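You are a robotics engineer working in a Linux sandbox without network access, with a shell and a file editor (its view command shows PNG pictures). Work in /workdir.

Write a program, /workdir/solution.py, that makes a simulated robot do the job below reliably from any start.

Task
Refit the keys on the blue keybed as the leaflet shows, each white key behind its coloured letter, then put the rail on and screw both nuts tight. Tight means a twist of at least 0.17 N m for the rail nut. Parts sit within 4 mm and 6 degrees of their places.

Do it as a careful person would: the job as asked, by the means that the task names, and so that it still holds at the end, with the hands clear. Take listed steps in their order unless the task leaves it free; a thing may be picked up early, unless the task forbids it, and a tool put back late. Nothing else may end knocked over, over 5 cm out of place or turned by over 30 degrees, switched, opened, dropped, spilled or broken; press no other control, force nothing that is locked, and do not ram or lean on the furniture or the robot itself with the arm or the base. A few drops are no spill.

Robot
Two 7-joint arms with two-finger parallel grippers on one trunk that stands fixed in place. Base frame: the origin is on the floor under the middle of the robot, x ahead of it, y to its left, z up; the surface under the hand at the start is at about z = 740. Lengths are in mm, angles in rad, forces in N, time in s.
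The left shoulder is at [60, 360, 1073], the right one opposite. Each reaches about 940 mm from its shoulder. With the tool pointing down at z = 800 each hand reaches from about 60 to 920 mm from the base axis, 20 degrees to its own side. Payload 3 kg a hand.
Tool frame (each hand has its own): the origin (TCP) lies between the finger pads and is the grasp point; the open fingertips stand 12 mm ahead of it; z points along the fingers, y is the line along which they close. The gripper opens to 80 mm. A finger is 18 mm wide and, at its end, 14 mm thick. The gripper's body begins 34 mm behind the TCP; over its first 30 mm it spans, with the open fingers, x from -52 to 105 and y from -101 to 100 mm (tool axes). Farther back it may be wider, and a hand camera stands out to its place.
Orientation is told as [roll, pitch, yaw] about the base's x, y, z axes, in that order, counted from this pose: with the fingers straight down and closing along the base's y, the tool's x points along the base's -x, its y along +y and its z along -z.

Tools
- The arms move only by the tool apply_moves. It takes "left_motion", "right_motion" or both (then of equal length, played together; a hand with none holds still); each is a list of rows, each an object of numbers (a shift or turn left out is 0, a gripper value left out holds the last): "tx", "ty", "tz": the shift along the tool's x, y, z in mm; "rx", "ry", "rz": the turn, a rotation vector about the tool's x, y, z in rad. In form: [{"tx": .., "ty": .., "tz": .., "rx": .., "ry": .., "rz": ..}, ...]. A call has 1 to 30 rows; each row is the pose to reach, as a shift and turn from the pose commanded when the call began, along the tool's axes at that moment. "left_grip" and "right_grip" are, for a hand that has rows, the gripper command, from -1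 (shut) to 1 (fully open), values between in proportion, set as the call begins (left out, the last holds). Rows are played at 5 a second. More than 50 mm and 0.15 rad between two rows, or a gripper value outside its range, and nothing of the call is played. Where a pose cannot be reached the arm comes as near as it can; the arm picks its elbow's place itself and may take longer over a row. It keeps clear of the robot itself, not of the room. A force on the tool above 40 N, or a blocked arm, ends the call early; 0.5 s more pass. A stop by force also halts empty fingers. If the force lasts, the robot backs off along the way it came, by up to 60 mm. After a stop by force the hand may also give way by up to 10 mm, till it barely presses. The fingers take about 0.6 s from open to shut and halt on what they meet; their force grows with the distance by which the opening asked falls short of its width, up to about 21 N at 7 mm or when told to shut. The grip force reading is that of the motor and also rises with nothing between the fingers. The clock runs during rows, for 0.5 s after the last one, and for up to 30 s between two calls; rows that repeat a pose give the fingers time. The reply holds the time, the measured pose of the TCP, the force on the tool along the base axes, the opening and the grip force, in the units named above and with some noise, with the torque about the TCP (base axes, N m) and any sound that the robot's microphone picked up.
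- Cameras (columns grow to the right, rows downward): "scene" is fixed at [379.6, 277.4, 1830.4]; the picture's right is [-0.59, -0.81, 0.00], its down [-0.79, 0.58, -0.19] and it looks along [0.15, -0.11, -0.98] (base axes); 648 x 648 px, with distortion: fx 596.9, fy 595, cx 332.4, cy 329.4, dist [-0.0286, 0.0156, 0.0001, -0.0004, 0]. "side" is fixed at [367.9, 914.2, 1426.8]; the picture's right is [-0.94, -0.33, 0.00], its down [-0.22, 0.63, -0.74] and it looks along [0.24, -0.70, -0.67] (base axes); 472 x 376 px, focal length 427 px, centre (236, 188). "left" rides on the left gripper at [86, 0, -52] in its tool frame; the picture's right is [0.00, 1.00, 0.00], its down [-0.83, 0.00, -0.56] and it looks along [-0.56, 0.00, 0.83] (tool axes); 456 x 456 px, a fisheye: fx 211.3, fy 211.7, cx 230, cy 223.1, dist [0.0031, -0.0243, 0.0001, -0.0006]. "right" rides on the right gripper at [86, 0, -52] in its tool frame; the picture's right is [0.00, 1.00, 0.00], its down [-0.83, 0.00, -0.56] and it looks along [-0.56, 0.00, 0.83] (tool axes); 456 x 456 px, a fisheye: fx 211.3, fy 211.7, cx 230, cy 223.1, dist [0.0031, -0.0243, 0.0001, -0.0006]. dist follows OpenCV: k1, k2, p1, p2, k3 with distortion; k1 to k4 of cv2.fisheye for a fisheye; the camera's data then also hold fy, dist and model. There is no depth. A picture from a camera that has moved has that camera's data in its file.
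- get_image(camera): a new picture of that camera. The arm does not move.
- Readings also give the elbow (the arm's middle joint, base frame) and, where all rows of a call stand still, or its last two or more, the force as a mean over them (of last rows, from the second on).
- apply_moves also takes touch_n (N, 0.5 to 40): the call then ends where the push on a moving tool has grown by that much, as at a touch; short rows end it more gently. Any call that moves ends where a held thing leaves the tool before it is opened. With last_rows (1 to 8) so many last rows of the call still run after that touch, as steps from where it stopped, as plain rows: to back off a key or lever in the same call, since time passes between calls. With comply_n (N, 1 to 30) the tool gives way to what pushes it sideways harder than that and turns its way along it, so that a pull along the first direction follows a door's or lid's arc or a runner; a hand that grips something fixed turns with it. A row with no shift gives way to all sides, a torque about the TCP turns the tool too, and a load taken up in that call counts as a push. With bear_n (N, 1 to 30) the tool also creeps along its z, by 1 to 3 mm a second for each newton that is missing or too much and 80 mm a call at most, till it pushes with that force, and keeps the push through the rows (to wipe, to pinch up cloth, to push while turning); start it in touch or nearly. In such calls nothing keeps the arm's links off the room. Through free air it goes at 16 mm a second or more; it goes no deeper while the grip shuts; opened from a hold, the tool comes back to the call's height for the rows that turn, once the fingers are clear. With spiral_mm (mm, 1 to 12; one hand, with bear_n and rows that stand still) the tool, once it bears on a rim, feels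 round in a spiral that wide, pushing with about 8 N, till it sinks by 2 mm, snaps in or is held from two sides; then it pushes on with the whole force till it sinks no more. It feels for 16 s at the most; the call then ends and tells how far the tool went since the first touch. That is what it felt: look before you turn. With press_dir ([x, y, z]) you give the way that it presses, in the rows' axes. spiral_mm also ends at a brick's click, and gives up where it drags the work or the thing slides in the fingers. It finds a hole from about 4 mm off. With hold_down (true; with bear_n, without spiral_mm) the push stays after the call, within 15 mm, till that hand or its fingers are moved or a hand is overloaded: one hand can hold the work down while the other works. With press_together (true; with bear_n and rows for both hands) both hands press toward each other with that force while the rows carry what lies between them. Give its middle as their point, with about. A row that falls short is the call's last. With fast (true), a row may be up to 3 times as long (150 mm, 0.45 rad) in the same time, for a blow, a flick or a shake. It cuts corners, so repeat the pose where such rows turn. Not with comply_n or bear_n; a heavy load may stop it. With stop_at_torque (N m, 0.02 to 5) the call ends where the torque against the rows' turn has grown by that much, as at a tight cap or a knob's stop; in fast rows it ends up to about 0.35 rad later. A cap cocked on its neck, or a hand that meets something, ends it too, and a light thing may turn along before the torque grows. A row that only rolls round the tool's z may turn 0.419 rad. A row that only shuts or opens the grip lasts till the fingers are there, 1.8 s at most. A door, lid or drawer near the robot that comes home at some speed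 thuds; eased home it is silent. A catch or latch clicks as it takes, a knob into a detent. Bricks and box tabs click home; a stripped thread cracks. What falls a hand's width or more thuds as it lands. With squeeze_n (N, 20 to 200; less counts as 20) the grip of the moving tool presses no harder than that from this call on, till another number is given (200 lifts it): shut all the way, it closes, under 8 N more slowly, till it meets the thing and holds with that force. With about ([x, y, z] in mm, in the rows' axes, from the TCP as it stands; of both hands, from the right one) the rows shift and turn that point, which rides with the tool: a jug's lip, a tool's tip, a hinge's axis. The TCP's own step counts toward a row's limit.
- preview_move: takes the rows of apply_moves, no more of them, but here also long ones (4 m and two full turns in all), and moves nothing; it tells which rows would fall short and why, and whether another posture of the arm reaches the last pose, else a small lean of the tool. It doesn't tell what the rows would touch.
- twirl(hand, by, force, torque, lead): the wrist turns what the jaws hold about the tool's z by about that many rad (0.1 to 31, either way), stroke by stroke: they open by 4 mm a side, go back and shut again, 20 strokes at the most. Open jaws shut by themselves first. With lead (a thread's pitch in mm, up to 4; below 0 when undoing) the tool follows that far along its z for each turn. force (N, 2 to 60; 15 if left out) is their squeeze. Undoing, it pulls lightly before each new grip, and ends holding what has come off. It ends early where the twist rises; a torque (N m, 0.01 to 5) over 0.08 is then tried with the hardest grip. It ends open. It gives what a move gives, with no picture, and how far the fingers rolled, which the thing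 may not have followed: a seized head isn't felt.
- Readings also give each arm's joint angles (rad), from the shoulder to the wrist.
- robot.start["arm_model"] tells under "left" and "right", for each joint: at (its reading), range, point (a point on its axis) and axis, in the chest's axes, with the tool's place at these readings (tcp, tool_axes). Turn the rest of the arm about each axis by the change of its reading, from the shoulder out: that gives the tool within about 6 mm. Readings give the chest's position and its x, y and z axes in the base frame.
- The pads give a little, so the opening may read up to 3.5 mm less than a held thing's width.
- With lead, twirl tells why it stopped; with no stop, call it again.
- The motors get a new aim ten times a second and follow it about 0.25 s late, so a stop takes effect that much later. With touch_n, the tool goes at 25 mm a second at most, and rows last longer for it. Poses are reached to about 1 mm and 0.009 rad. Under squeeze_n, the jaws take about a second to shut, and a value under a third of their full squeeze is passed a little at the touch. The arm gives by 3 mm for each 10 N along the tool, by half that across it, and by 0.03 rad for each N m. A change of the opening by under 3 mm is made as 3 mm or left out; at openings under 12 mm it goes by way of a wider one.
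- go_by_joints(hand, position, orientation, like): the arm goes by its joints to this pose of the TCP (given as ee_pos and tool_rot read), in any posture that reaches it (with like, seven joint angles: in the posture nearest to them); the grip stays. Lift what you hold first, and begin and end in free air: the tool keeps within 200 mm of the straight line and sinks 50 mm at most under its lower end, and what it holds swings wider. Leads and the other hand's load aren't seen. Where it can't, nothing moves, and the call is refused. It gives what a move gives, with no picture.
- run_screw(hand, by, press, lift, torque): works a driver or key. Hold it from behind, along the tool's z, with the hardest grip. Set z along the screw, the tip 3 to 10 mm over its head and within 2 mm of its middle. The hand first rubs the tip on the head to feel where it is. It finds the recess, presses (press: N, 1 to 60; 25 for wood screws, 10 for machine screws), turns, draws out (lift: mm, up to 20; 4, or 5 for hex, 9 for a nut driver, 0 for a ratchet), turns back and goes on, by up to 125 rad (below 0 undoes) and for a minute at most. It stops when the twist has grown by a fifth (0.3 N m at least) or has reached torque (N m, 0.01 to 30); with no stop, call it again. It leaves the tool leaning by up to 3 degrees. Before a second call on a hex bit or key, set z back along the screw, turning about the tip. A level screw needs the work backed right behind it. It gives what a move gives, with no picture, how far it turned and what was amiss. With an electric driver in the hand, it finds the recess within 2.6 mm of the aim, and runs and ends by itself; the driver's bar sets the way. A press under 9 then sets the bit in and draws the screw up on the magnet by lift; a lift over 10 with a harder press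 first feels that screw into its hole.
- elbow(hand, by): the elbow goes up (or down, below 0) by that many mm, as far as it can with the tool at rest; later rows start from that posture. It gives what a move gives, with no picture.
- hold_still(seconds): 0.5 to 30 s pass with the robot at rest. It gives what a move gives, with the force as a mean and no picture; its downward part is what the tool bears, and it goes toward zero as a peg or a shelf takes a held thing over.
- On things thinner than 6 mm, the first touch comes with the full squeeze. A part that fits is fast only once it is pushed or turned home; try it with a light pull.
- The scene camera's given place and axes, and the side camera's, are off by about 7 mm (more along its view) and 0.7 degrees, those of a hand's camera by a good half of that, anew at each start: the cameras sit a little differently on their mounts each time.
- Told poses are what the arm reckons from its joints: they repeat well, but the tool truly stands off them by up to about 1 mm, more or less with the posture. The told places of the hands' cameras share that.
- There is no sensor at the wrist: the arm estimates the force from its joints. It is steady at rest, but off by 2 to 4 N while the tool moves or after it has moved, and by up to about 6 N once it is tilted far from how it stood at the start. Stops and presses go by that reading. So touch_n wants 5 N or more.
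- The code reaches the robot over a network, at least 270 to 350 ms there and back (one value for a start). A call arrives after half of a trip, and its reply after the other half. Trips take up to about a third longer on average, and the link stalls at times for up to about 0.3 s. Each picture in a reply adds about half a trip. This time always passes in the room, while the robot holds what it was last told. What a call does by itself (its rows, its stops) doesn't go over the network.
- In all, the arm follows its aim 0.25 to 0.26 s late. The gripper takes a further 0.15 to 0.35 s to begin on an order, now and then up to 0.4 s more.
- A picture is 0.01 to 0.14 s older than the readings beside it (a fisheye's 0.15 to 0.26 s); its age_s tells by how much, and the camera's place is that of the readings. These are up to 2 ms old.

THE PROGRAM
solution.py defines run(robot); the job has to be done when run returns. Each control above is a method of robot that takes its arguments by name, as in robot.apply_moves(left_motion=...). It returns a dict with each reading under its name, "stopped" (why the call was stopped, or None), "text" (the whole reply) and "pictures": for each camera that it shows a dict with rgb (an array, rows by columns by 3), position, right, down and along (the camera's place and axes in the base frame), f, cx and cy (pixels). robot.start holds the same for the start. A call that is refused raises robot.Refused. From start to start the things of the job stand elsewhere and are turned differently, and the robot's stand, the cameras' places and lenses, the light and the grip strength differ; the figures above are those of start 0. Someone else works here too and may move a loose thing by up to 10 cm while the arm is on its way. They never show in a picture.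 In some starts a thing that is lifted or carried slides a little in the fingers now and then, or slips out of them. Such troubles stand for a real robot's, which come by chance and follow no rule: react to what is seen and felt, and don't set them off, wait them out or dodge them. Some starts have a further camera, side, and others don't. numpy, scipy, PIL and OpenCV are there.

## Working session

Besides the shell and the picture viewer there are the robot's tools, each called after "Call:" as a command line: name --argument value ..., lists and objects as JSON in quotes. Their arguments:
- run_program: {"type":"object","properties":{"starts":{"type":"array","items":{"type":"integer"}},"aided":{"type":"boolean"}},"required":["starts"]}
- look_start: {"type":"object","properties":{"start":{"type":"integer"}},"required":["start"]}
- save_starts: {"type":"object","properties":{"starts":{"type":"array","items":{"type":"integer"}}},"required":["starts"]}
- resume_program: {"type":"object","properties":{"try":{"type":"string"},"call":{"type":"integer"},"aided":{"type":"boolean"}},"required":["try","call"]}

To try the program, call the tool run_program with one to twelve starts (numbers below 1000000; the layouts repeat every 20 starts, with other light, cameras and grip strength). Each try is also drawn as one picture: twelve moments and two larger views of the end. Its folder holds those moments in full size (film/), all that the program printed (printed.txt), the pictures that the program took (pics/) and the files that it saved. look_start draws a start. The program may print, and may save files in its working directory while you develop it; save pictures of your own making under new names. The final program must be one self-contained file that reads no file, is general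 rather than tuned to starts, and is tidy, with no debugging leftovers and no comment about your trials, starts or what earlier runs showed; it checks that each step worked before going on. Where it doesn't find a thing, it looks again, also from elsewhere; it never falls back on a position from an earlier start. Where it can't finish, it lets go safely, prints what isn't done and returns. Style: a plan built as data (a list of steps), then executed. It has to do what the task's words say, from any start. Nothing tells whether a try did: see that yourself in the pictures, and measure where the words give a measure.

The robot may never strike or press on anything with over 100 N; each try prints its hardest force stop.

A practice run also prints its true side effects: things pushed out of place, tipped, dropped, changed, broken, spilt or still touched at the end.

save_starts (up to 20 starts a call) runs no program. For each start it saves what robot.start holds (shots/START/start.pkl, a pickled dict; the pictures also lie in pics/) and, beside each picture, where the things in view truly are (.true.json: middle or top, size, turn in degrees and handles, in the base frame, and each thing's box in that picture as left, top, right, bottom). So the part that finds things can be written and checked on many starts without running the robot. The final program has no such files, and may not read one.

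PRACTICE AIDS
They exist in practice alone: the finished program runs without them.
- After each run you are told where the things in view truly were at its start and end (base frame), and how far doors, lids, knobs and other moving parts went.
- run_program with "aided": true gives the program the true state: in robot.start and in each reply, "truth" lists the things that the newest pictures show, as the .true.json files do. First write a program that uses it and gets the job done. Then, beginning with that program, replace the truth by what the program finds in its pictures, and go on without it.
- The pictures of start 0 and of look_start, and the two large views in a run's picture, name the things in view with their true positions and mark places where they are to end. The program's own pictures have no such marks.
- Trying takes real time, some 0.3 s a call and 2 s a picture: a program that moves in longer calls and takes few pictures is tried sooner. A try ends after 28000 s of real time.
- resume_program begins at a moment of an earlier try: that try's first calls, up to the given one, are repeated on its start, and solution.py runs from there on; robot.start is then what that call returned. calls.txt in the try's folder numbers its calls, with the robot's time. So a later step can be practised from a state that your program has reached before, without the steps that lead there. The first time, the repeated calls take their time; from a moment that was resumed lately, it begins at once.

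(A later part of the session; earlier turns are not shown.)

```bash
cd /workdir; ls runs/033_start321/pics | tail -5; cat > dev/ends.py <<'EOF'
import sys, glob, json, cv2, numpy as np
run = sys.argv[1]
tiles = []
for d in sorted(glob.glob(f'/workdir/runs/{run}_start*')):
    pics = sorted(glob.glob(d + '/pics/*_left.png') + glob.glob(d + '/pics/*_right.png'), key=lambda p: int(p.split('/')[-1].split('_')[0]))
    im = cv2.imread(pics[-1])
    im = cv2.resize(im[20:340, 68:388], (400, 400), interpolation=cv2.INTER_CUBIC)
    cv2.putText(im, d.split('start')[-1], (5, 25), 0, 0.8, (0, 255, 255), 2)
    tiles.append(im)
while len(tiles) % 4: tiles.append(np.zeros_like(tiles[0]))
cv2.imwrite('/workdir/dev/v/ends.png', np.vstack([np.hstack(tiles[i:i + 4]) for i in range(0, len(tiles), 4)]))
EOF
mkdir -p dev/v; python3 dev/ends.py 033; grep -n "def twirl" -A40 solution.py | head -70; grep -n "NUT_TORQUES" solution.py
```

```text
519_left.png
528_left.json
528_left.png
530_left.json
530_left.png
1814:    def twirl(self, arm, name, by, torque):
1815-        """Turn a nut down. Tells whether the twist rose to the torque."""
1816-        tool = self.over_stud(arm, name)
1817-        self.travel(arm, raised(tool, 28), 36)
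1818-        arm.settle(raised(tool, 20))
1819-        if arm.feel(tool) > 2:
1820-            raise Trouble('the fingers met something beside the nut')
1821-        arm.read(self.robot.twirl(hand=arm.name, by=by, force=20, torque=torque, lead=THREAD_PITCH))
1822-        resisted = 'rose to the torque' in arm.reply['text']
1823-        arm.unwind()
1824-        return resisted
1825-
1826-    def tighten(self, name):
1827-        """Run a nut down, pull it up as hard as the fingers can, and make sure that it resists enough."""
1828-        arms = sorted(self.arms, key=lambda arm: (-min(arm.spare(self.over_stud(arm, name)), 40), arm.parked))
1829-        arms = [arm for arm in arms if arm.spare(self.over_stud(arm, name)) > SPARE] or arms[:1]
1830-        arm, (running, final, proof) = arms[self.attempt % len(arms)], NUT_TORQUES
1831-        self.doubted = self.bench.bed.place[:3, 3]
1832-        height, resisted = self.see_nut(arm, name), False
1833-        for _ in range(5):
1834-            way = 2 * np.pi * np.clip(height, 0, THREAD_LENGTH) / THREAD_PITCH
1835-            resisted = self.twirl(arm, name, min(way + 4, 20), running)
1836-            before, height = height, self.see_nut(arm, name)
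1837-            if height < 1.5 and (resisted or before - height < 0.5):
1838-                break
1839-        else:
1840-            raise Trouble('the nut does not go down its thread')
1841-        if not (self.twirl(arm, name, 2, final) or resisted or self.twirl(arm, name, 3, proof)):
1842-            raise Trouble('the nut does not resist enough')
1843-
1844-    # -- running the plan
1845-
1846-    def recover(self):
1847-        """After trouble: get the hands free and look again where things are in doubt."""
1848-        for arm in self.arms:
1849-            if arm.has_lost():
1850-                self.doubted, arm.held = arm.held.place[:3, 3], None
1851-        for arm in sorted(self.arms, key=lambda arm: arm.held is not None):
1852-            if arm.held:
1853-                self.park(self.other(arm))
1854-                self.put_down(arm)
1238:NUT_TORQUES = 0.23, 0.3, 0.19  # N m: to run a nut down, to pull it up, and to prove it where the grip slips first
1830:        arm, (running, final, proof) = arms[self.attempt % len(arms)], NUT_TORQUES
```

View /workdir/dev/v/ends.png

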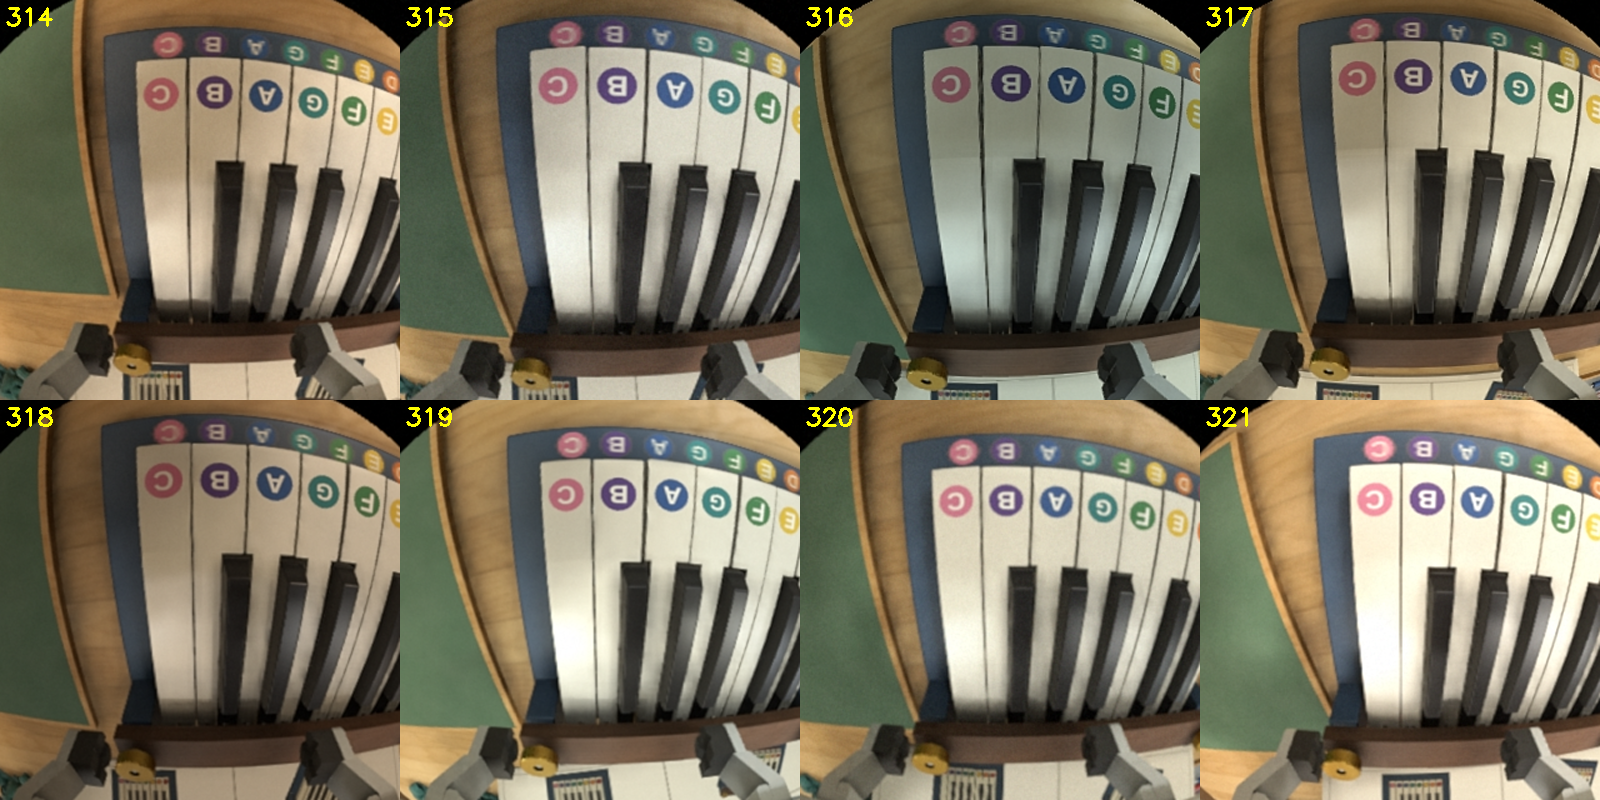

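```bash
cd /workdir; python3 - <<'EOF'
import glob, cv2, numpy as np
d='/workdir/runs/033_start316'
pics = sorted(glob.glob(d + '/pics/*_left.png') + glob.glob(d + '/pics/*_right.png'), key=lambda p: int(p.split('/')[-1].split('_')[0]))
cv2.imwrite('dev/v/a.png', np.hstack([cv2.imread(p) for p in pics[-3:]]))
EOF
md5sum solution.py
```

```text
693b5ae8bcb2ee3e9c5434e5313df9ec  solution.py
```

View /workdir/dev/v/a.png

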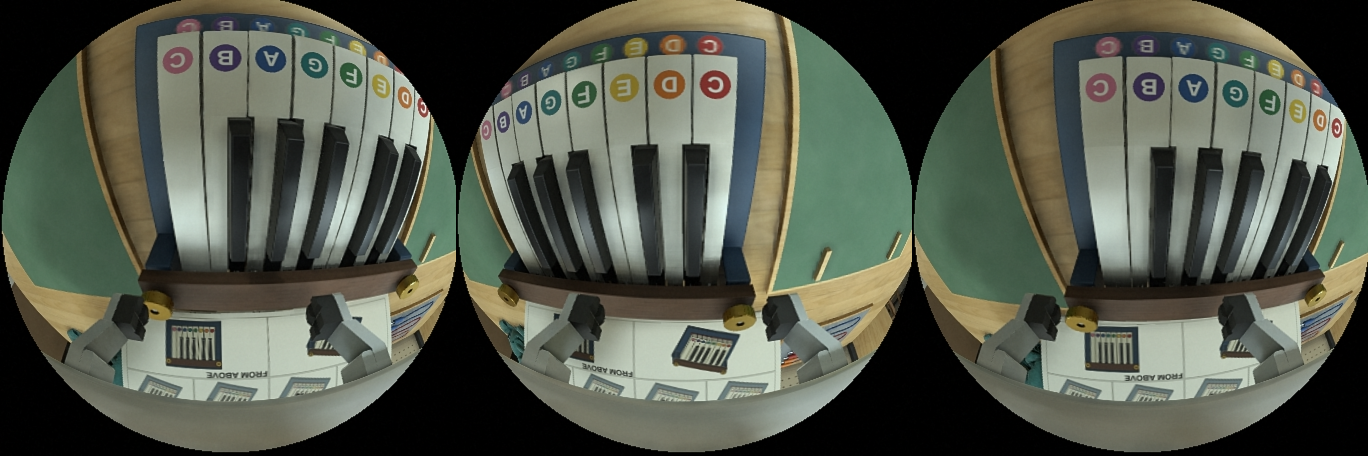

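Call:
run_program --starts '[322,323,324,325,326,327,328,329]' --aided false

```text
start 322: the program ran to its end; ended at 1098 s after 401 calls; force stops 0; side effects: none; picture: runs/034_start322/film.png
truly, at the start (base frame, mm): blue keybed middle [651.0, 1.0, 781.0], turned -96.0 degrees; red dot key middle [570.0, -277.0, 759.0], turned -90.0 degrees; black key middle [596.0, 371.0, 764.0], turned -90.0 degrees; orange dot key middle [570.0, 324.0, 759.0], turned -90.0 degrees; black key middle [596.0, -230.0, 764.0], turned -90.0 degrees; yellow dot key middle [570.0, 183.0, 759.0], turned -90.0 degrees; green dot key middle [572.0, -420.0, 759.0], turned 83.0 degrees; black key middle [596.0, 230.0, 764.0], turned -90.0 degrees; teal dot key middle [570.0, 418.0, 759.0], turned -90.0 degrees; black key middle [596.0, -371.0, 764.0], turned -90.0 degrees; blue dot key middle [570.0, -183.0, 759.0], turned -90.0 degrees; black key middle [730.0, -244.0, 764.0], turned 0.0 degrees; purple dot key middle [570.0, -324.0, 759.0], turned -90.0 degrees; pink dot key middle [570.0, 277.0, 759.0], turned -90.0 degrees; key rail middle [730.0, 300.0, 763.0], turned -90.0 degrees; rail nut middle [730.0, -360.0, 756.0], turned -90.0 degrees
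truly, at the end (base frame, mm): blue keybed middle [651.0, 0.0, 781.0], turned -96.0 degrees; red dot key middle [666.0, 82.0, 777.0], turned -96.0 degrees; black key middle [692.0, 70.0, 782.0], turned -96.0 degrees; orange dot key middle [664.0, 58.0, 777.0], turned -96.0 degrees; black key middle [679.0, -53.0, 782.0], turned -96.0 degrees; yellow dot key middle [661.0, 35.0, 777.0], turned -96.0 degrees; green dot key middle [660.0, 11.0, 777.0], turned -96.0 degrees; black key middle [689.0, 42.0, 782.0], turned -96.0 degrees; teal dot key middle [657.0, -12.0, 777.0], turned -96.0 degrees; black key middle [681.0, -26.0, 782.0], turned -95.0 degrees; blue dot key middle [654.0, -36.0, 777.0], turned -96.0 degrees; black key middle [685.0, 0.0, 782.0], turned -95.0 degrees; purple dot key middle [652.0, -59.0, 777.0], turned -96.0 degrees; pink dot key middle [650.0, -82.0, 777.0], turned -96.0 degrees; key rail middle [732.0, -7.0, 805.0], turned -96.0 degrees; rail nut middle [744.0, 100.0, 818.0], turned -79.0 degrees
Done.

start 323: the program ran to its end; ended at 1137 s after 428 calls; force stops 0; side effects: none; picture: runs/034_start323/film.png
truly, at the start (base frame, mm): blue keybed middle [717.0, 43.0, 781.0], turned -92.0 degrees; red dot key middle [670.0, -227.0, 759.0], turned -90.0 degrees; black key middle [698.0, 427.0, 764.0], turned -90.0 degrees; orange dot key middle [672.0, 380.0, 759.0], turned -90.0 degrees; black key middle [696.0, -180.0, 764.0], turned -90.0 degrees; yellow dot key middle [671.0, 239.0, 759.0], turned -90.0 degrees; green dot key middle [670.0, -368.0, 759.0], turned -90.0 degrees; black key middle [697.0, 286.0, 764.0], turned -90.0 degrees; teal dot key middle [672.0, 474.0, 759.0], turned -90.0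 degrees; black key middle [696.0, -321.0, 764.0], turned -90.0 degrees; blue dot key middle [670.0, -133.0, 759.0], turned -90.0 degrees; black key middle [830.0, -194.0, 764.0], turned 0.0 degrees; purple dot key middle [670.0, -274.0, 759.0], turned -90.0 degrees; pink dot key middle [672.0, 333.0, 759.0], turned -90.0 degrees; key rail middle [832.0, 356.0, 763.0], turned -90.0 degrees; rail nut middle [830.0, -310.0, 756.0], turned -90.0 degrees
truly, at the end (base frame, mm): blue keybed middle [714.0, 43.0, 781.0], turned -94.0 degrees; red dot key middle [727.0, 124.0, 777.0], turned -94.0 degrees; black key middle [751.0, 113.0, 782.0], turned -94.0 degrees; orange dot key middle [726.0, 101.0, 777.0], turned -94.0 degrees; black key middle [746.0, 17.0, 782.0], turned -94.0 degrees; yellow dot key middle [723.0, 77.0, 777.0], turned -93.0 degrees; green dot key middle [721.0, 54.0, 777.0], turned -94.0 degrees; black key middle [750.0, 85.0, 782.0], turned -94.0 degrees; teal dot key middle [721.0, 30.0, 777.0], turned -94.0 degrees; black key middle [748.0, 44.0, 782.0], turned -94.0 degrees; blue dot key middle [719.0, 7.0, 777.0], turned -94.0 degrees; black key middle [744.0, -10.0, 782.0], turned -94.0 degrees; purple dot key middle [718.0, -16.0, 777.0], turned -94.0 degrees; pink dot key middle [716.0, -40.0, 777.0], turned -94.0 degrees; key rail middle [796.0, 38.0, 805.0], turned -93.0 degrees; rail nut middle [803.0, 145.0, 818.0], turned -49.0 degrees
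fit the white key E: the part is not between the fingers
Done.

start 324: the program ran to its end; ended at 1207 s after 465 calls; force stops 0; side effects: none; picture: runs/034_start324/film.png
truly, at the start (base frame, mm): blue keybed middle [748.0, -14.0, 781.0], turned -92.0 degrees; red dot key middle [670.0, -277.0, 759.0], turned -90.0 degrees; black key middle [671.0, 379.0, 764.0], turned -87.0 degrees; orange dot key middle [647.0, 331.0, 759.0], turned -87.0 degrees; black key middle [696.0, -230.0, 764.0], turned -90.0 degrees; yellow dot key middle [653.0, 190.0, 759.0], turned -87.0 degrees; green dot key middle [670.0, -417.0, 759.0], turned -90.0 degrees; black key middle [677.0, 238.0, 764.0], turned -87.0 degrees; teal dot key middle [643.0, 425.0, 759.0], turned -87.0 degrees; black key middle [696.0, -371.0, 764.0], turned -90.0 degrees; blue dot key middle [670.0, -183.0, 759.0], turned -90.0 degrees; black key middle [830.0, -244.0, 764.0], turned 0.0 degrees; purple dot key middle [670.0, -324.0, 759.0], turned -90.0 degrees; pink dot key middle [649.0, 284.0, 759.0], turned -87.0 degrees; key rail middle [808.0, 314.0, 763.0], turned -87.0 degrees; rail nut middle [830.0, -360.0, 756.0], turned -90.0 degrees
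truly, at the end (base frame, mm): blue keybed middle [722.0, -15.0, 781.0], turned -89.0 degrees; red dot key middle [727.0, 67.0, 777.0], turned -89.0 degrees; black key middle [753.0, 59.0, 782.0], turned -89.0 degrees; orange dot key middle [727.0, 44.0, 777.0], turned -88.0 degrees; black key middle [755.0, -38.0, 782.0], turned -88.0 degrees; yellow dot key middle [728.0, 20.0, 777.0], turned -89.0 degrees; green dot key middle [729.0, -3.0, 777.0], turned -88.0 degrees; black key middle [755.0, 31.0, 782.0], turned -89.0 degrees; teal dot key middle [729.0, -26.0, 777.0], turned -89.0 degrees; black key middle [756.0, -11.0, 782.0], turned -89.0 degrees; blue dot key middle [730.0, -50.0, 777.0], turned -89.0 degrees; black key middle [757.0, -64.0, 782.0], turned -88.0 degrees; purple dot key middle [731.0, -74.0, 777.0], turned -89.0 degrees; pink dot key middle [731.0, -97.0, 777.0], turned -88.0 degrees; key rail middle [804.0, -12.0, 805.0], turned -88.0 degrees; rail nut middle [802.0, 95.0, 818.0], turned -42.0 degrees
fit the white key C: the part slipped out of the fingers
fit the white key C: the part is not between the fingers
Done.

start 325: the program ran to its end; ended at 1147 s after 458 calls; force stops 0; side effects: none; picture: runs/034_start325/film.png
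truly, at the start (base frame, mm): blue keybed middle [658.0, 85.0, 781.0], turned -91.0 degrees; red dot key middle [570.0, -177.0, 759.0], turned -90.0 degrees; black key middle [587.0, 468.0, 764.0], turned -86.0 degrees; orange dot key middle [564.0, 420.0, 759.0], turned -86.0 degrees; black key middle [596.0, -130.0, 764.0], turned -90.0 degrees; yellow dot key middle [573.0, 279.0, 759.0], turned -86.0 degrees; green dot key middle [570.0, -318.0, 759.0], turned -90.0 degrees; black key middle [596.0, 328.0, 764.0], turned -86.0 degrees; teal dot key middle [558.0, 514.0, 759.0], turned -86.0 degrees; black key middle [596.0, -271.0, 764.0], turned -90.0 degrees; blue dot key middle [570.0, -83.0, 759.0], turned -90.0 degrees; black key middle [730.0, -144.0, 764.0], turned 0.0 degrees; purple dot key middle [570.0, -224.0, 759.0], turned -90.0 degrees; pink dot key middle [567.0, 373.0, 759.0], turned -86.0 degrees; key rail middle [726.0, 407.0, 763.0], turned -86.0 degrees; rail nut middle [730.0, -260.0, 756.0], turned -90.0 degrees
truly, at the end (base frame, mm): blue keybed middle [658.0, 84.0, 781.0], turned -92.0 degrees; red dot key middle [667.0, 166.0, 777.0], turned -92.0 degrees; black key middle [694.0, 156.0, 782.0], turned -91.0 degrees; orange dot key middle [667.0, 143.0, 777.0], turned -92.0 degrees; black key middle [692.0, 87.0, 782.0], turned -91.0 degrees; yellow dot key middle [666.0, 119.0, 777.0], turned -91.0 degrees; green dot key middle [666.0, 96.0, 777.0], turned -92.0 degrees; black key middle [692.0, 128.0, 782.0], turned -91.0 degrees; teal dot key middle [666.0, 72.0, 777.0], turned -92.0 degrees; black key middle [690.0, 33.0, 782.0], turned -92.0 degrees; blue dot key middle [665.0, 49.0, 777.0], turned -92.0 degrees; black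 key middle [691.0, 60.0, 782.0], turned -92.0 degrees; purple dot key middle [665.0, 25.0, 777.0], turned -91.0 degrees; pink dot key middle [664.0, 2.0, 777.0], turned -92.0 degrees; key rail middle [741.0, 82.0, 805.0], turned -92.0 degrees; rail nut middle [743.0, 190.0, 818.0], turned -8.0 degrees
fit the white key C: the part is not between the fingers
Done.

start 326: the program ran to its end; ended at 991 s after 367 calls; force stops 0; side effects: none; picture: runs/034_start326/film.png
truly, at the start (base frame, mm): blue keybed middle [626.0, 61.0, 781.0], turned -90.0 degrees; red dot key middle [570.0, -227.0, 759.0], turned -90.0 degrees; black key middle [596.0, 420.0, 764.0], turned -90.0 degrees; orange dot key middle [570.0, 373.0, 759.0], turned -90.0 degrees; black key middle [596.0, -180.0, 764.0], turned -90.0 degrees; yellow dot key middle [570.0, 232.0, 759.0], turned -90.0 degrees; green dot key middle [570.0, -368.0, 759.0], turned -90.0 degrees; black key middle [596.0, 279.0, 764.0], turned -90.0 degrees; teal dot key middle [570.0, 467.0, 759.0], turned -90.0 degrees; black key middle [596.0, -321.0, 764.0], turned -90.0 degrees; blue dot key middle [570.0, -133.0, 759.0], turned -90.0 degrees; black key middle [730.0, -194.0, 764.0], turned 0.0 degrees; purple dot key middle [570.0, -274.0, 759.0], turned -90.0 degrees; pink dot key middle [570.0, 326.0, 759.0], turned -90.0 degrees; key rail middle [730.0, 350.0, 763.0], turned -90.0 degrees; rail nut middle [730.0, -310.0, 756.0], turned -90.0 degrees
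truly, at the end (base frame, mm): blue keybed middle [626.0, 60.0, 781.0], turned -90.0 degrees; red dot key middle [633.0, 143.0, 777.0], turned -90.0 degrees; black key middle [658.0, 134.0, 782.0], turned -89.0 degrees; orange dot key middle [633.0, 119.0, 777.0], turned -90.0 degrees; black key middle [660.0, 10.0, 782.0], turned -90.0 degrees; yellow dot key middle [634.0, 96.0, 777.0], turned -89.0 degrees; green dot key middle [633.0, 72.0, 777.0], turned -90.0 degrees; black key middle [659.0, 105.0, 782.0], turned -89.0 degrees; teal dot key middle [633.0, 49.0, 777.0], turned -90.0 degrees; black key middle [659.0, 37.0, 782.0], turned -90.0 degrees; blue dot key middle [633.0, 25.0, 777.0], turned -90.0 degrees; black key middle [659.0, 64.0, 782.0], turned -90.0 degrees; purple dot key middle [633.0, 2.0, 777.0], turned -90.0 degrees; pink dot key middle [634.0, -22.0, 777.0], turned -90.0 degrees; key rail middle [708.0, 60.0, 805.0], turned -90.0 degrees; rail nut middle [709.0, -47.0, 818.0], turned 150.0 degrees
Done.

start 327: the program ran to its end; ended at 1156 s after 457 calls; force stops 0; side effects: none; picture: runs/034_start327/film.png
truly, at the start (base frame, mm): blue keybed middle [587.0, 197.0, 781.0], turned 8.0 degrees; red dot key middle [510.0, -78.0, 759.0], turned -90.0 degrees; black key middle [529.0, 568.0, 764.0], turned -90.0 degrees; orange dot key middle [503.0, 521.0, 759.0], turned -90.0 degrees; black key middle [536.0, -31.0, 764.0], turned -90.0 degrees; yellow dot key middle [504.0, 380.0, 759.0], turned -90.0 degrees; green dot key middle [509.0, -219.0, 759.0], turned -90.0 degrees; black key middle [530.0, 427.0, 764.0], turned -90.0 degrees; teal dot key middle [503.0, 615.0, 759.0], turned -90.0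 degrees; black key middle [536.0, -172.0, 764.0], turned -90.0 degrees; blue dot key middle [510.0, 16.0, 759.0], turned -90.0 degrees; black key middle [670.0, -46.0, 764.0], turned 0.0 degrees; purple dot key middle [510.0, -125.0, 759.0], turned -90.0 degrees; pink dot key middle [504.0, 474.0, 759.0], turned -90.0 degrees; key rail middle [663.0, 498.0, 763.0], turned -90.0 degrees; rail nut middle [670.0, -162.0, 756.0], turned -90.0 degrees
truly, at the end (base frame, mm): blue keybed middle [586.0, 198.0, 781.0], turned 8.0 degrees; red dot key middle [503.0, 195.0, 777.0], turned 8.0 degrees; black key middle [537.0, 226.0, 782.0], turned 8.0 degrees; orange dot key middle [527.0, 199.0, 777.0], turned 8.0 degrees; black key middle [605.0, 235.0, 782.0], turned 7.0 degrees; yellow dot key middle [550.0, 202.0, 777.0], turned 8.0 degrees; green dot key middle [573.0, 204.0, 777.0], turned 8.0 degrees; black key middle [578.0, 230.0, 782.0], turned 7.0 degrees; teal dot key middle [596.0, 208.0, 777.0], turned 8.0 degrees; black key middle [631.0, 238.0, 782.0], turned 7.0 degrees; blue dot key middle [620.0, 211.0, 777.0], turned 8.0 degrees; black key middle [509.0, 222.0, 782.0], turned 7.0 degrees; purple dot key middle [643.0, 214.0, 777.0], turned 8.0 degrees; pink dot key middle [666.0, 217.0, 777.0], turned 8.0 degrees; key rail middle [574.0, 279.0, 805.0], turned 8.0 degrees; rail nut middle [682.0, 294.0, 818.0], turned -9.0 degrees
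fit the white key E: the part slipped out of the fingers
fit the white key B: the part slipped out of the fingers
fit the black key C sharp: the part is not seen to sit on its seat
fit the black key D sharp: the part is not seen to sit on its seat
fit the black key F sharp: the part is not seen to sit on its seat
fit the black key A sharp: the part slipped out of the fingers
fit the black key A sharp: the part slipped out of the fingers
Done.

start 328: the program ran to its end; ended at 1123 s after 428 calls; force stops 0; side effects: none; picture: runs/034_start328/film.png
truly, at the start (base frame, mm): blue keybed middle [659.0, 51.0, 781.0], turned -99.0 degrees; red dot key middle [619.0, -227.0, 759.0], turned -94.0 degrees; black key middle [646.0, 421.0, 764.0], turned -90.0 degrees; orange dot key middle [620.0, 374.0, 759.0], turned -90.0 degrees; black key middle [648.0, -182.0, 764.0], turned -94.0 degrees; yellow dot key middle [620.0, 233.0, 759.0], turned -90.0 degrees; green dot key middle [610.0, -368.0, 759.0], turned -94.0 degrees; black key middle [646.0, 280.0, 764.0], turned -90.0 degrees; teal dot key middle [620.0, 468.0, 759.0], turned -90.0 degrees; black key middle [639.0, -323.0, 764.0], turned -94.0 degrees; blue dot key middle [625.0, -134.0, 759.0], turned -94.0 degrees; black key middle [780.0, -205.0, 764.0], turned -4.0 degrees; purple dot key middle [616.0, -274.0, 759.0], turned -94.0 degrees; pink dot key middle [620.0, 327.0, 759.0], turned -90.0 degrees; key rail middle [780.0, 350.0, 763.0], turned -90.0 degrees; rail nut middle [773.0, -320.0, 756.0], turned -94.0 degrees
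truly, at the end (base frame, mm): blue keybed middle [658.0, 51.0, 781.0], turned -99.0 degrees; red dot key middle [679.0, 131.0, 777.0], turned -99.0 degrees; black key middle [704.0, 118.0, 782.0], turned -99.0 degrees; orange dot key middle [675.0, 108.0, 777.0], turned -99.0 degrees; black key middle [683.0, -4.0, 782.0], turned -99.0 degrees; yellow dot key middle [672.0, 85.0, 777.0], turned -99.0 degrees; green dot key middle [668.0, 62.0, 777.0], turned -99.0 degrees; black key middle [699.0, 90.0, 782.0], turned -99.0 degrees; teal dot key middle [664.0, 39.0, 777.0], turned -99.0 degrees; black key middle [687.0, 23.0, 782.0], turned -99.0 degrees; blue dot key middle [660.0, 15.0, 777.0], turned -99.0 degrees; black key middle [692.0, 49.0, 782.0], turned -99.0 degrees; purple dot key middle [656.0, -8.0, 777.0], turned -99.0 degrees; pink dot key middle [652.0, -31.0, 777.0], turned -99.0 degrees; key rail middle [739.0, 37.0, 805.0], turned -99.0 degrees; rail nut middle [757.0, 145.0, 818.0], turned -23.0 degrees
fit the black key A sharp: the part slipped out of the fingers
Done.

start 329: the program ran to its end; ended at 993 s after 394 calls; force stops 0; side effects: none; picture: runs/034_start329/film.png
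truly, at the start (base frame, mm): blue keybed middle [584.0, 203.0, 781.0], turned -95.0 degrees; red dot key middle [508.0, -77.0, 759.0], turned -89.0 degrees; black key middle [546.0, 570.0, 764.0], turned -90.0 degrees; orange dot key middle [520.0, 523.0, 759.0], turned -90.0 degrees; black key middle [534.0, -30.0, 764.0], turned -89.0 degrees; yellow dot key middle [520.0, 382.0, 759.0], turned -90.0 degrees; green dot key middle [493.0, -221.0, 759.0], turned 82.0 degrees; black key middle [546.0, 429.0, 764.0], turned -90.0 degrees; teal dot key middle [520.0, 617.0, 759.0], turned -90.0 degrees; black key middle [536.0, -171.0, 764.0], turned -89.0 degrees; blue dot key middle [507.0, 17.0, 759.0], turned -89.0 degrees; black key middle [668.0, -42.0, 764.0], turned 1.0 degrees; purple dot key middle [509.0, -124.0, 759.0], turned -89.0 degrees; pink dot key middle [520.0, 476.0, 759.0], turned -90.0 degrees; key rail middle [680.0, 500.0, 763.0], turned -90.0 degrees; rail nut middle [670.0, -158.0, 756.0], turned -89.0 degrees
truly, at the end (base frame, mm): blue keybed middle [584.0, 203.0, 781.0], turned -95.0 degrees; red dot key middle [599.0, 284.0, 777.0], turned -95.0 degrees; black key middle [623.0, 273.0, 782.0], turned -95.0 degrees; orange dot key middle [597.0, 261.0, 777.0], turned -95.0 degrees; black key middle [618.0, 204.0, 782.0], turned -95.0 degrees; yellow dot key middle [594.0, 238.0, 777.0], turned -95.0 degrees; green dot key middle [592.0, 214.0, 777.0], turned -95.0 degrees; black key middle [621.0, 245.0, 782.0], turned -95.0 degrees; teal dot key middle [590.0, 191.0, 777.0], turned -95.0 degrees; black key middle [615.0, 177.0, 782.0], turned -95.0 degrees; blue dot key middle [589.0, 168.0, 777.0], turned -95.0 degrees;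 black key middle [612.0, 150.0, 782.0], turned -95.0 degrees; purple dot key middle [586.0, 144.0, 777.0], turned -95.0 degrees; pink dot key middle [584.0, 121.0, 777.0], turned -95.0 degrees; key rail middle [666.0, 195.0, 805.0], turned -95.0 degrees; rail nut middle [675.0, 304.0, 818.0], turned -24.0 degrees
fit the white key F: the part is not between the fingers
put the rail on: the part is not between the fingers
Done.
```

```bash
cd /workdir; md5sum solution.py; sed -i 's/im = cv2.resize(im\[20:340, 68:388\], (400, 400), interpolation=cv2.INTER_CUBIC)/im = cv2.resize(im[10:370, 10:446], (484, 400), interpolation=cv2.INTER_CUBIC)/' dev/ends.py; python3 dev/ends.py 034; cat runs/034_start327/printed.txt
```

```text
693b5ae8bcb2ee3e9c5434e5313df9ec  solution.py
fit the white key E: the part slipped out of the fingers
fit the white key B: the part slipped out of the fingers
fit the black key C sharp: the part is not seen to sit on its seat
fit the black key D sharp: the part is not seen to sit on its seat
fit the black key F sharp: the part is not seen to sit on its seat
fit the black key A sharp: the part slipped out of the fingers
fit the black key A sharp: the part slipped out of the fingers
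Done.
```

View /workdir/dev/v/ends.png

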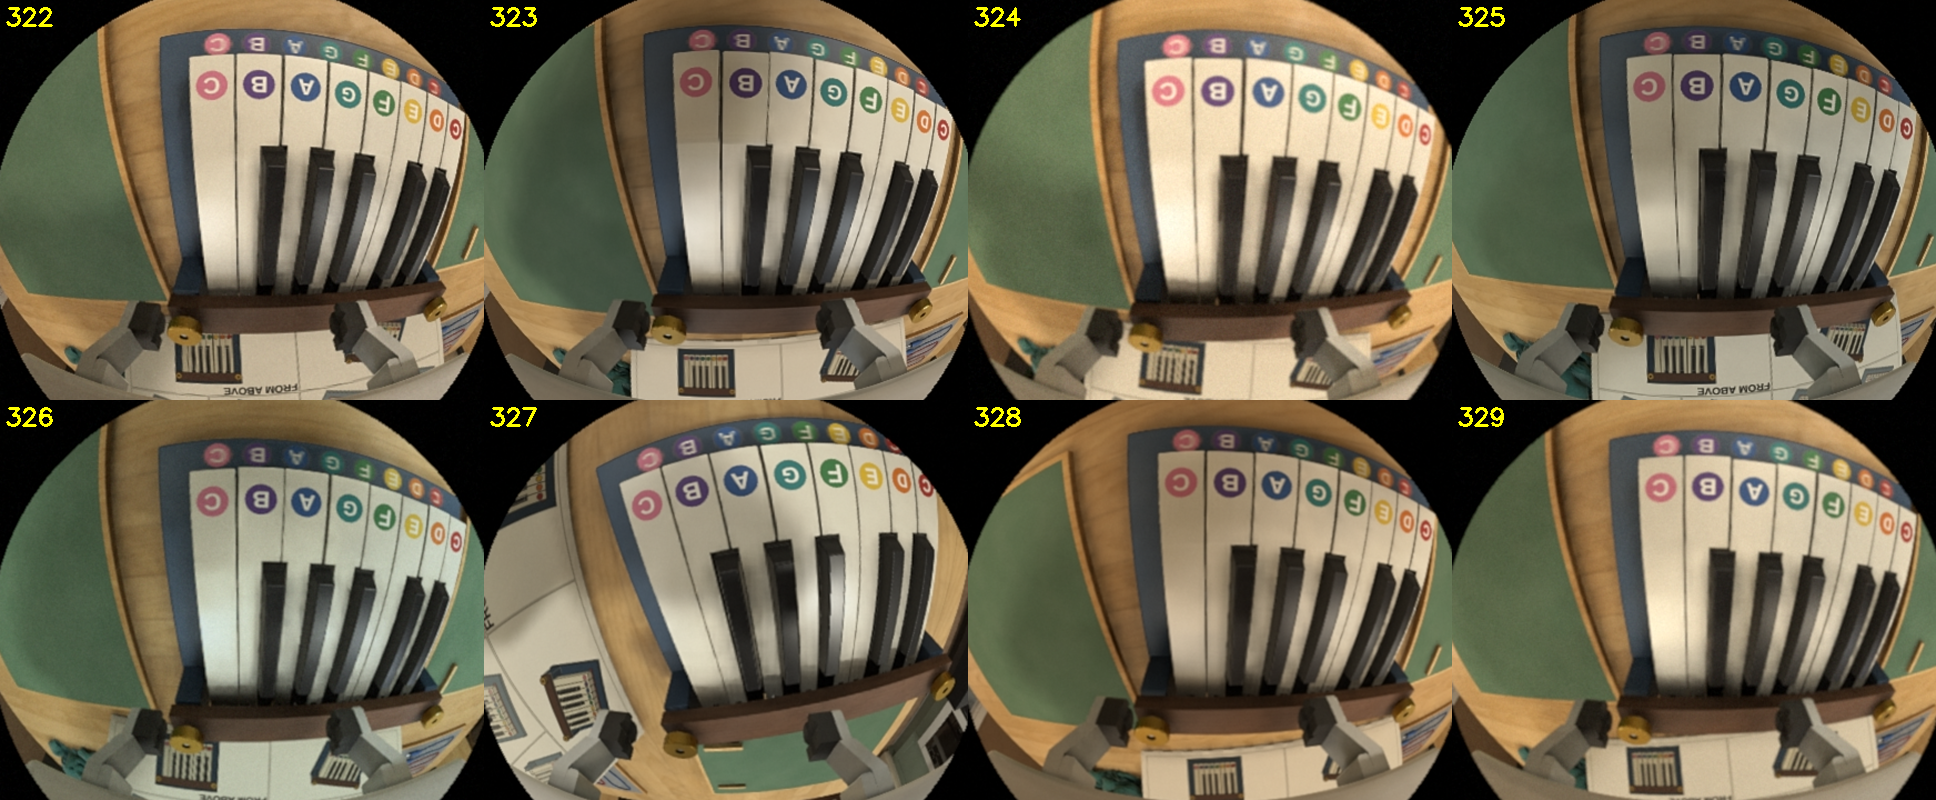

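View /workdir/runs/034_start327/film.png

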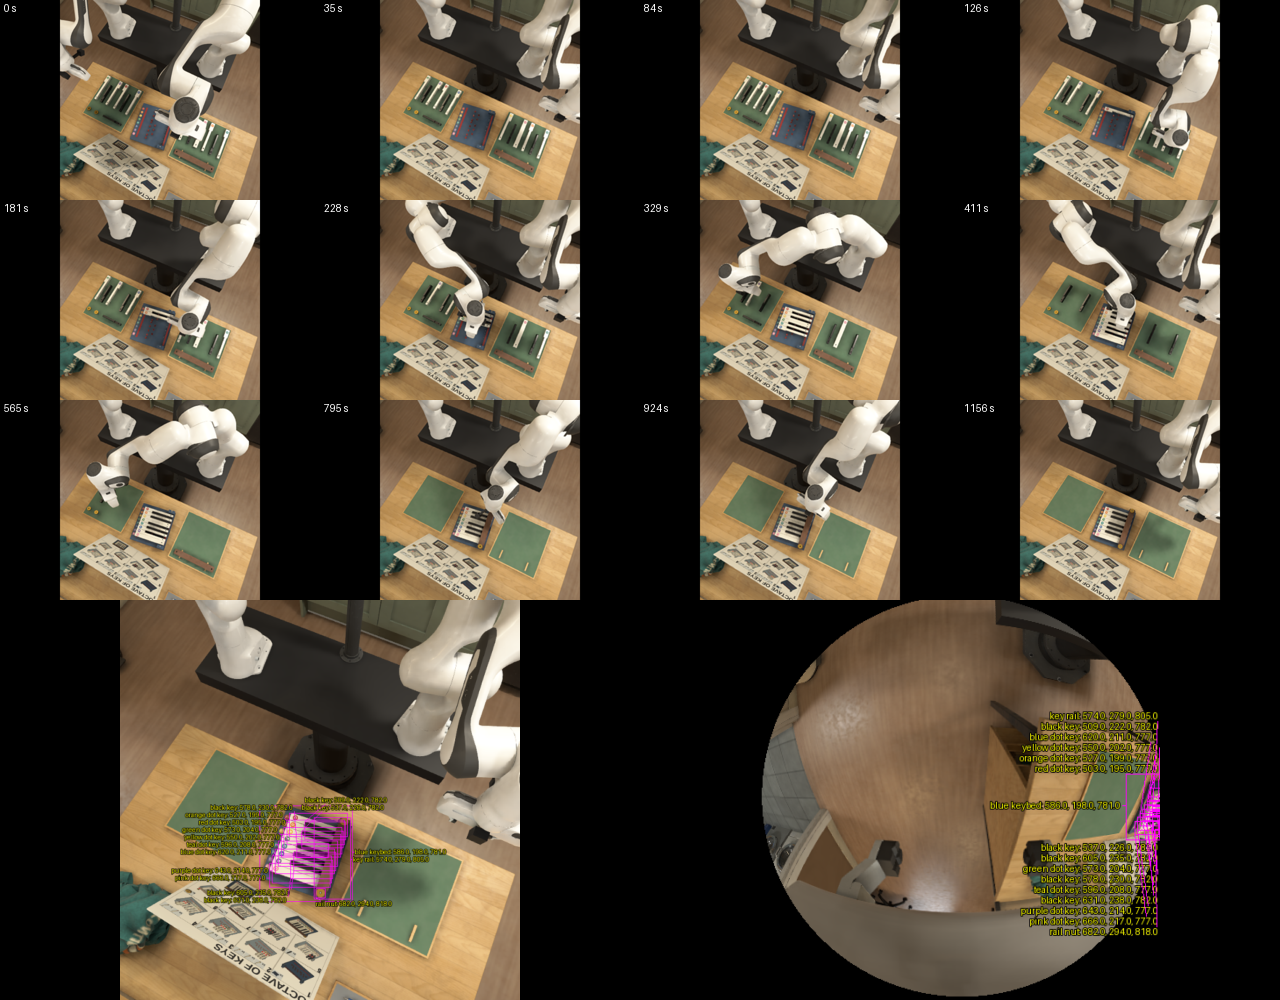

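```bash
cd /workdir; grep -n "is not seen to sit on its seat" -B32 -A6 solution.py | cut -c1-150; ls runs/034_start327/pics | grep png | tr '\n' ' '
```

```text
1672-            self.go(arm, self.bench.bed.place @ viewed @ arm.hold.tool)
1673-            self.see_held(arm)
1674-            if miss(arm.held, self.bench.bed.place @ viewed) < 2.5:
1675-                break
1676-
1677-    def lower(self, arm, seat):
1678-        """Lower the held part over its pins or studs, as far as the fingers may go."""
1679-        bed, shape = self.bench.bed, arm.held.shape
1680-        on_studs = shape in (RAIL, NUT)
1681-        hover = raised(seat, STUD_TOP + 9 - seat[2, 3] if on_studs else 29)
1682-        for shift in ((0, 0), (0, 0), (0, 1.5), (0, -1.5), (1.2, 0), (-1.2, 0)):
1683-            self.line_up(arm, hover)
1684-            aim = bed.place @ pose(*shift)
1685-            arm.settle(aim @ hover @ arm.hold.tool)
1686-            rise = -1.5 if on_studs else release_height(shape, arm.hold) + max(0, TABLE - self.bench.level)
1687-            goal = aim @ raised(seat, rise) @ arm.hold.tool
1688-            arm.feel(goal)
1689-            if on_studs and arm.place[2, 3] - goal[2, 3] > 5:
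1690-                arm.search_hole()
1691-            if arm.place[2, 3] - goal[2, 3] < (5 if on_studs else 2.5):
1692-                return
1693-            arm.move(at_height(arm.place, (aim @ hover @ arm.hold.tool)[2, 3]))
1694-        raise Trouble('the part does not go onto its pins')
1695-
1696-    def see_seated(self, arm, name):
1697-        """Look from aside whether a part sits on its seat, and whether the others still do."""
1698-        bench, x = self.bench, PARTS[name].seat[0, 3]
1699-        aside = 72 if PARTS[name].shape is BLACK else 45
1700-        views = [self.view_of_bed(np.clip(x - aside * np.sign(x), -70, 70), arm=arm)]
1701-        self.see_bed(views)
1702-        seated = bench.sits(name, views)
1703-        if not seated:
1704:            raise Trouble('the part is not seen to sit on its seat')
1705-        others = list(bench.fitted)
1706-        bench.set_fitted(name, PARTS[name].seat)
1707-        for other in others:
1708-            if bench.seems_off(other, views):
1709-                raise Trouble(f'{other} seems to have come off its seat')
1710-
000_left.png 000_right.png 000_scene.png 000_side.png 004_scene.png 007_right.png 009_right.png 012_right.png 014_right.png 017_right.png 019_right.png 023_left.png 026_left.png 028_left.png 031_left.png 033_left.png 036_left.png 042_right.png 045_right.png 050_right.png 052_right.png 059_right.png 064_left.png 068_left.png 073_left.png 082_left.png 085_left.png 088_left.png 093_left.png 095_left.png 098_left.png 100_left.png 102_left.png 105_left.png 108_left.png 112_left.png 121_left.png 124_right.png 128_right.png 132_right.png 143_left.png 145_left.png 148_left.png 153_left.png 161_left.png 164_left.png 167_left.png 170_left.png 172_left.png 181_left.png 183_left.png 187_left.png 192_left.png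 194_left.png 196_left.png 199_left.png 202_left.png 206_left.png 215_left.png 217_left.png 220_left.png 224_left.png 232_left.png 236_right.png 239_right.png 242_right.png 244_right.png 255_left.png 257_left.png 259_left.png 261_left.png 265_left.png 269_left.png 278_left.png 280_left.png 282_left.png 284_left.png 287_left.png 290_left.png 293_left.png 301_left.png 303_left.png 305_left.png 307_left.png 311_left.png 314_left.png 320_left.png 322_left.png 325_left.png 331_left.png 333_left.png 335_left.png 337_left.png 340_left.png 346_left.png 348_left.png 350_left.png 352_left.png 355_left.png 359_left.png 361_left.png 368_left.png 370_left.png 372_left.png 375_left.png 378_left.png 381_left.png 392_left.png 395_right.png 398_right.png 403_right.png 410_right.png 413_left.png 417_left.png 421_left.png 430_left.png 432_left.png 445_left.png 454_left.png 462_left.png 472_left.png 484_left.png 495_left.png 504_left.png 506_left.png 
```

```bash
cd /workdir; awk '$4!="apply_moves"' runs/034_start327/calls.txt | sed -n 30,95p | tr '\n' ';'
```

```text
82 176.1 s get_image;84 181.4 s get_image;87 185.8 s get_image;90 193.3 s get_image;98 203.9 s get_image;101 211.3 s get_image;104 216.2 s get_image;108 225.3 s get_image;117 243.5 s get_image;119 248.3 s get_image;122 253.2 s get_image;126 262.3 s get_image;134 273.2 s get_image;136 277.6 s get_image;139 281.9 s get_image;142 288.7 s get_image;144 290.8 s get_image;152 301.6 s get_image;154 306.2 s get_image;157 311.1 s get_image;162 318.6 s get_image;164 321.5 s get_image;166 324.3 s get_image;168 329.0 s get_image;171 333.8 s get_image;175 342.5 s get_image;183 353.7 s get_image;185 358.4 s get_image;188 362.7 s get_image;191 369.9 s get_image;199 380.8 s get_image;202 389.4 s get_image;205 393.8 s get_image;208 400.6 s get_image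;210 403.1 s get_image;220 422.8 s get_image;222 425.2 s get_image;224 427.4 s get_image;226 432.4 s get_image;229 437.3 s get_image;233 446.2 s get_image;241 457.8 s get_image;243 460.5 s get_image;245 462.7 s get_image;247 468.2 s get_image;250 473.1 s get_image;253 480.9 s get_image;255 483.6 s get_image;263 494.9 s get_image;265 497.6 s get_image;267 499.8 s get_image;269 505.0 s get_image;272 509.3 s get_image;275 516.7 s get_image;281 525.2 s get_image;283 529.9 s get_image;286 534.7 s get_image;291 543.1 s get_image;293 545.8 s get_image;295 548.6 s get_image;297 553.3 s get_image;300 557.7 s get_image;305 565.3 s get_image;307 568.1 s get_image;309 570.9 s get_image;311 575.5 s get_image;
```

```bash
cd /workdir; python3 - <<'EOF'
import cv2, numpy as np
d='/workdir/runs/034_start327/pics/'
names=['255','257','259','278','280','282','301','303','305']
t=[]
for n in names:
    im=cv2.imread(d+n+'_left.png'); cv2.putText(im,n,(5,25),0,.8,(0,255,255),2); t.append(im)
cv2.imwrite('dev/v/a.png', np.vstack([np.hstack(t[i:i+3]) for i in (0,3,6)]))
EOF
grep -n "def sits" -A32 solution.py | cut -c1-150; grep -n "def seems_off" -A16 solution.py | cut -c1-150;  grep -n "def look_again" -A40 solution.py | cut -c1-150; grep -n "def view_of_bed" -A22 solution.py | cut -c1-150
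```

```text
720:    def sits(self, name, views):
721-        """Whether the pictures show a part on its seat; None where they cannot tell."""
722-        shape, known = PARTS[name].shape, self.fitted.get(name)
723-        seat = self.bed.place @ (PARTS[name].seat if known is None else known)
724-        if shape is BLACK:  # from straight above, its empty slot looks just as dark
725-            eyes = [carry(np.linalg.inv(seat), view.place[:3, 3]) for view in views]
726-            views = [view for view, eye in zip(views, eyes) if abs(eye[0]) > 0.5 * (eye[2] - 30)]
727-        thing = Thing(shape, seat)
728-        self.set_fitted(name, None)
729-        others = [other for other in self.things if other not in self.doubles(name)]
730-        fit([thing], views, others, [SEATED], reaches=(2.5, 1.5))
731-        self.set_fitted(name, known)
732-        if thing.match > 0.53:
733-            return bool(miss(thing, seat) < 3)
734-        return False if thing.evidence < -2.5 else None
735-
736-    def doubles(self, name):
737-        """The loose thing, if any, that may just be a part on its seat, seen amiss."""
738-        shape, seat = PARTS[name]
739-        return [thing for thing in self.loose if thing.shape is shape and miss(thing, self.bed.place @ seat) < 20][:1]
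740-
741-    def seems_off(self, name, views):
742-        """Whether the pictures show a fitted part's seat empty. What lies under the rail or a nut cannot leave."""
743-        covered = any(LAYERS[PARTS[other].shape.kind] > LAYERS[PARTS[name].shape.kind] for other in self.fitted)
744-        return not covered and self.sits(name, views) is False
745-
746-    def review(self, views):
747-        """Bring up to date which parts are fitted."""
748-        for name, (shape, seat) in PARTS.items():
749-            if name in self.fitted:
750-                if self.seems_off(name, views):
751-                    self.set_fitted(name, None)
752-            elif (shape in self.missing() or self.doubles(name)) and self.sits(name, views):
741:    def seems_off(self, name, views):
742-        """Whether the pictures show a fitted part's seat empty. What lies under the rail or a nut cannot leave."""
743-        covered = any(LAYERS[PARTS[other].shape.kind] > LAYERS[PARTS[name].shape.kind] for other in self.fitted)
744-        return not covered and self.sits(name, views) is False
745-
746-    def review(self, views):
747-        """Bring up to date which parts are fitted."""
748-        for name, (shape, seat) in PARTS.items():
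749-            if name in self.fitted:
750-                if self.seems_off(name, views):
751-                    self.set_fitted(name, None)
752-            elif (shape in self.missing() or self.doubles(name)) and self.sits(name, views):
753-                self.loose = [thing for thing in self.loose if thing not in self.doubles(name)]
754-                self.set_fitted(name, seat)
755-
756-    def find_leaflet(self, views):
757-        """If the pictures do not show where it stands, keep clear of all the room behind the bed."""
1389:    def look_again(self, point=None):
1390-        """Bring up to date what is known around a point, or of the whole table."""
1391-        bench = self.bench
1392-        middle = bench.bed.place[:2, 3] if point is None else point[:2]
1393-        size = np.array((330, 640) if point is None else (260, 260))
1394-        from_bed = np.linalg.norm(bench.bed.place[:2, 3] - middle)
1395-        bed_views = self.review_bed() if from_bed < 220 else []
1396-        if from_bed < 110 and not bench.missing() and not bench.in_the_way():
1397-            return
1398-        views = bed_views + (self.sweep() if point is None else self.views_around(point))
1399-        for thing in list(bench.loose):
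1400-            if (np.abs(thing.place[:2, 3] - middle) < size - 40).all() and not bench.track(thing, views, NUDGED):
1401-                if thing.evidence < -5 or np.linalg.norm(thing.place[:2, 3] - middle) < 100:
1402-                    bench.loose.remove(thing)
1403-        hunches = bench.find_loose(views, middle - size, middle + size, fallen=True)
1404-        if bed_views:  # a part may only have seemed to be off, as a fallen one covers it
1405-            bench.review(bed_views)
1406-        if point is None:
1407-            for hunch in hunches[:3]:
1408-                if hunch.shape in bench.missing():
1409-                    self.look_again(hunch.middle)
1410-            if bench.missing():
1411-                bench.spurned = []
1412-
1413-    def find(self, shape):
1414-        """The loose things of a shape, the nearest to the bed first."""
1415-        things = [thing for thing in self.bench.loose if thing.shape is shape]
1416-        if not things:
1417-            self.doubted = EVERYWHERE
1418-            raise Trouble('the part is not to be seen')
1419-        return sorted(things, key=lambda thing: np.linalg.norm(thing.middle - self.bench.bed.middle))
1420-
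1421-    def see_bed(self, views):
1422-        if not self.bench.track(self.bench.bed, views, BED_NUDGED):
1423-            self.doubted = self.bench.bed.place[:3, 3]
1424-            raise Trouble('the keybed is not where it was')
1425-
1426-    # -- taking and putting down
1427-
1428-    def has_room(self, solids, tool, opening, room):
1429-        """Whether the hand keeps so much room at a pose, also from the table and the trays."""
1333:    def view_of_bed(self, x, y=25, arm=None):
1334-        place = self.bench.bed.place @ tool_pose(x, y, LOOK_HEIGHT, np.pi / 2)
1335-        return self.view_from(arm if arm and arm.spare(place) > 25 else self.nearest_arm(place[:3, 3]), place)
1336-
1337-    def sweep(self):
1338-        """Pictures of the bed and of the table on both sides of it, from varied places and angles."""
1339-        x, y = self.bench.bed.place[:2, 3] + ((0, 70, -40)[self.attempt // 2 % 3], 0)
1340-        stations = ((0, 420, 190, 0, 0), (-50, 310, 160, 0.35, 1.2), (-10, 270, 190, 0, 0),
1341-                    (-30, 130, 210, 0, 0), (-60, 100, 160, -0.35, -1.3), (-60, 0, 160, 0, -0.5))
1342-        return [self.view_from(arm, tool_pose(x + dx, y + arm.side * dy, TABLE + z, arm.side * yaw, 0, arm.side * roll))
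1343-                for arm in self.arms[::-1] for dx, dy, z, roll, yaw in stations]
1344-
1345-    def spot_bed(self):
1346-        """Get the rough places of bed and leaflet: from the room's camera, or else from the hands held high."""
1347-        for arm in self.arms:
1348-            self.park(arm)
1349-        if self.attempt == 0:
1350-            views = [View(self.robot.get_image(camera='scene')['pictures']['scene'], Camera())]
1351-        else:
1352-            views = [self.view_from(arm, tool_pose(420 + 20 * self.attempt, arm.side * y, TABLE + 330))
1353-                     for arm in self.arms for y in (300, 60)]
1354-        for camera in {view.camera for view in views}:
1355-            camera.balance(views)
```

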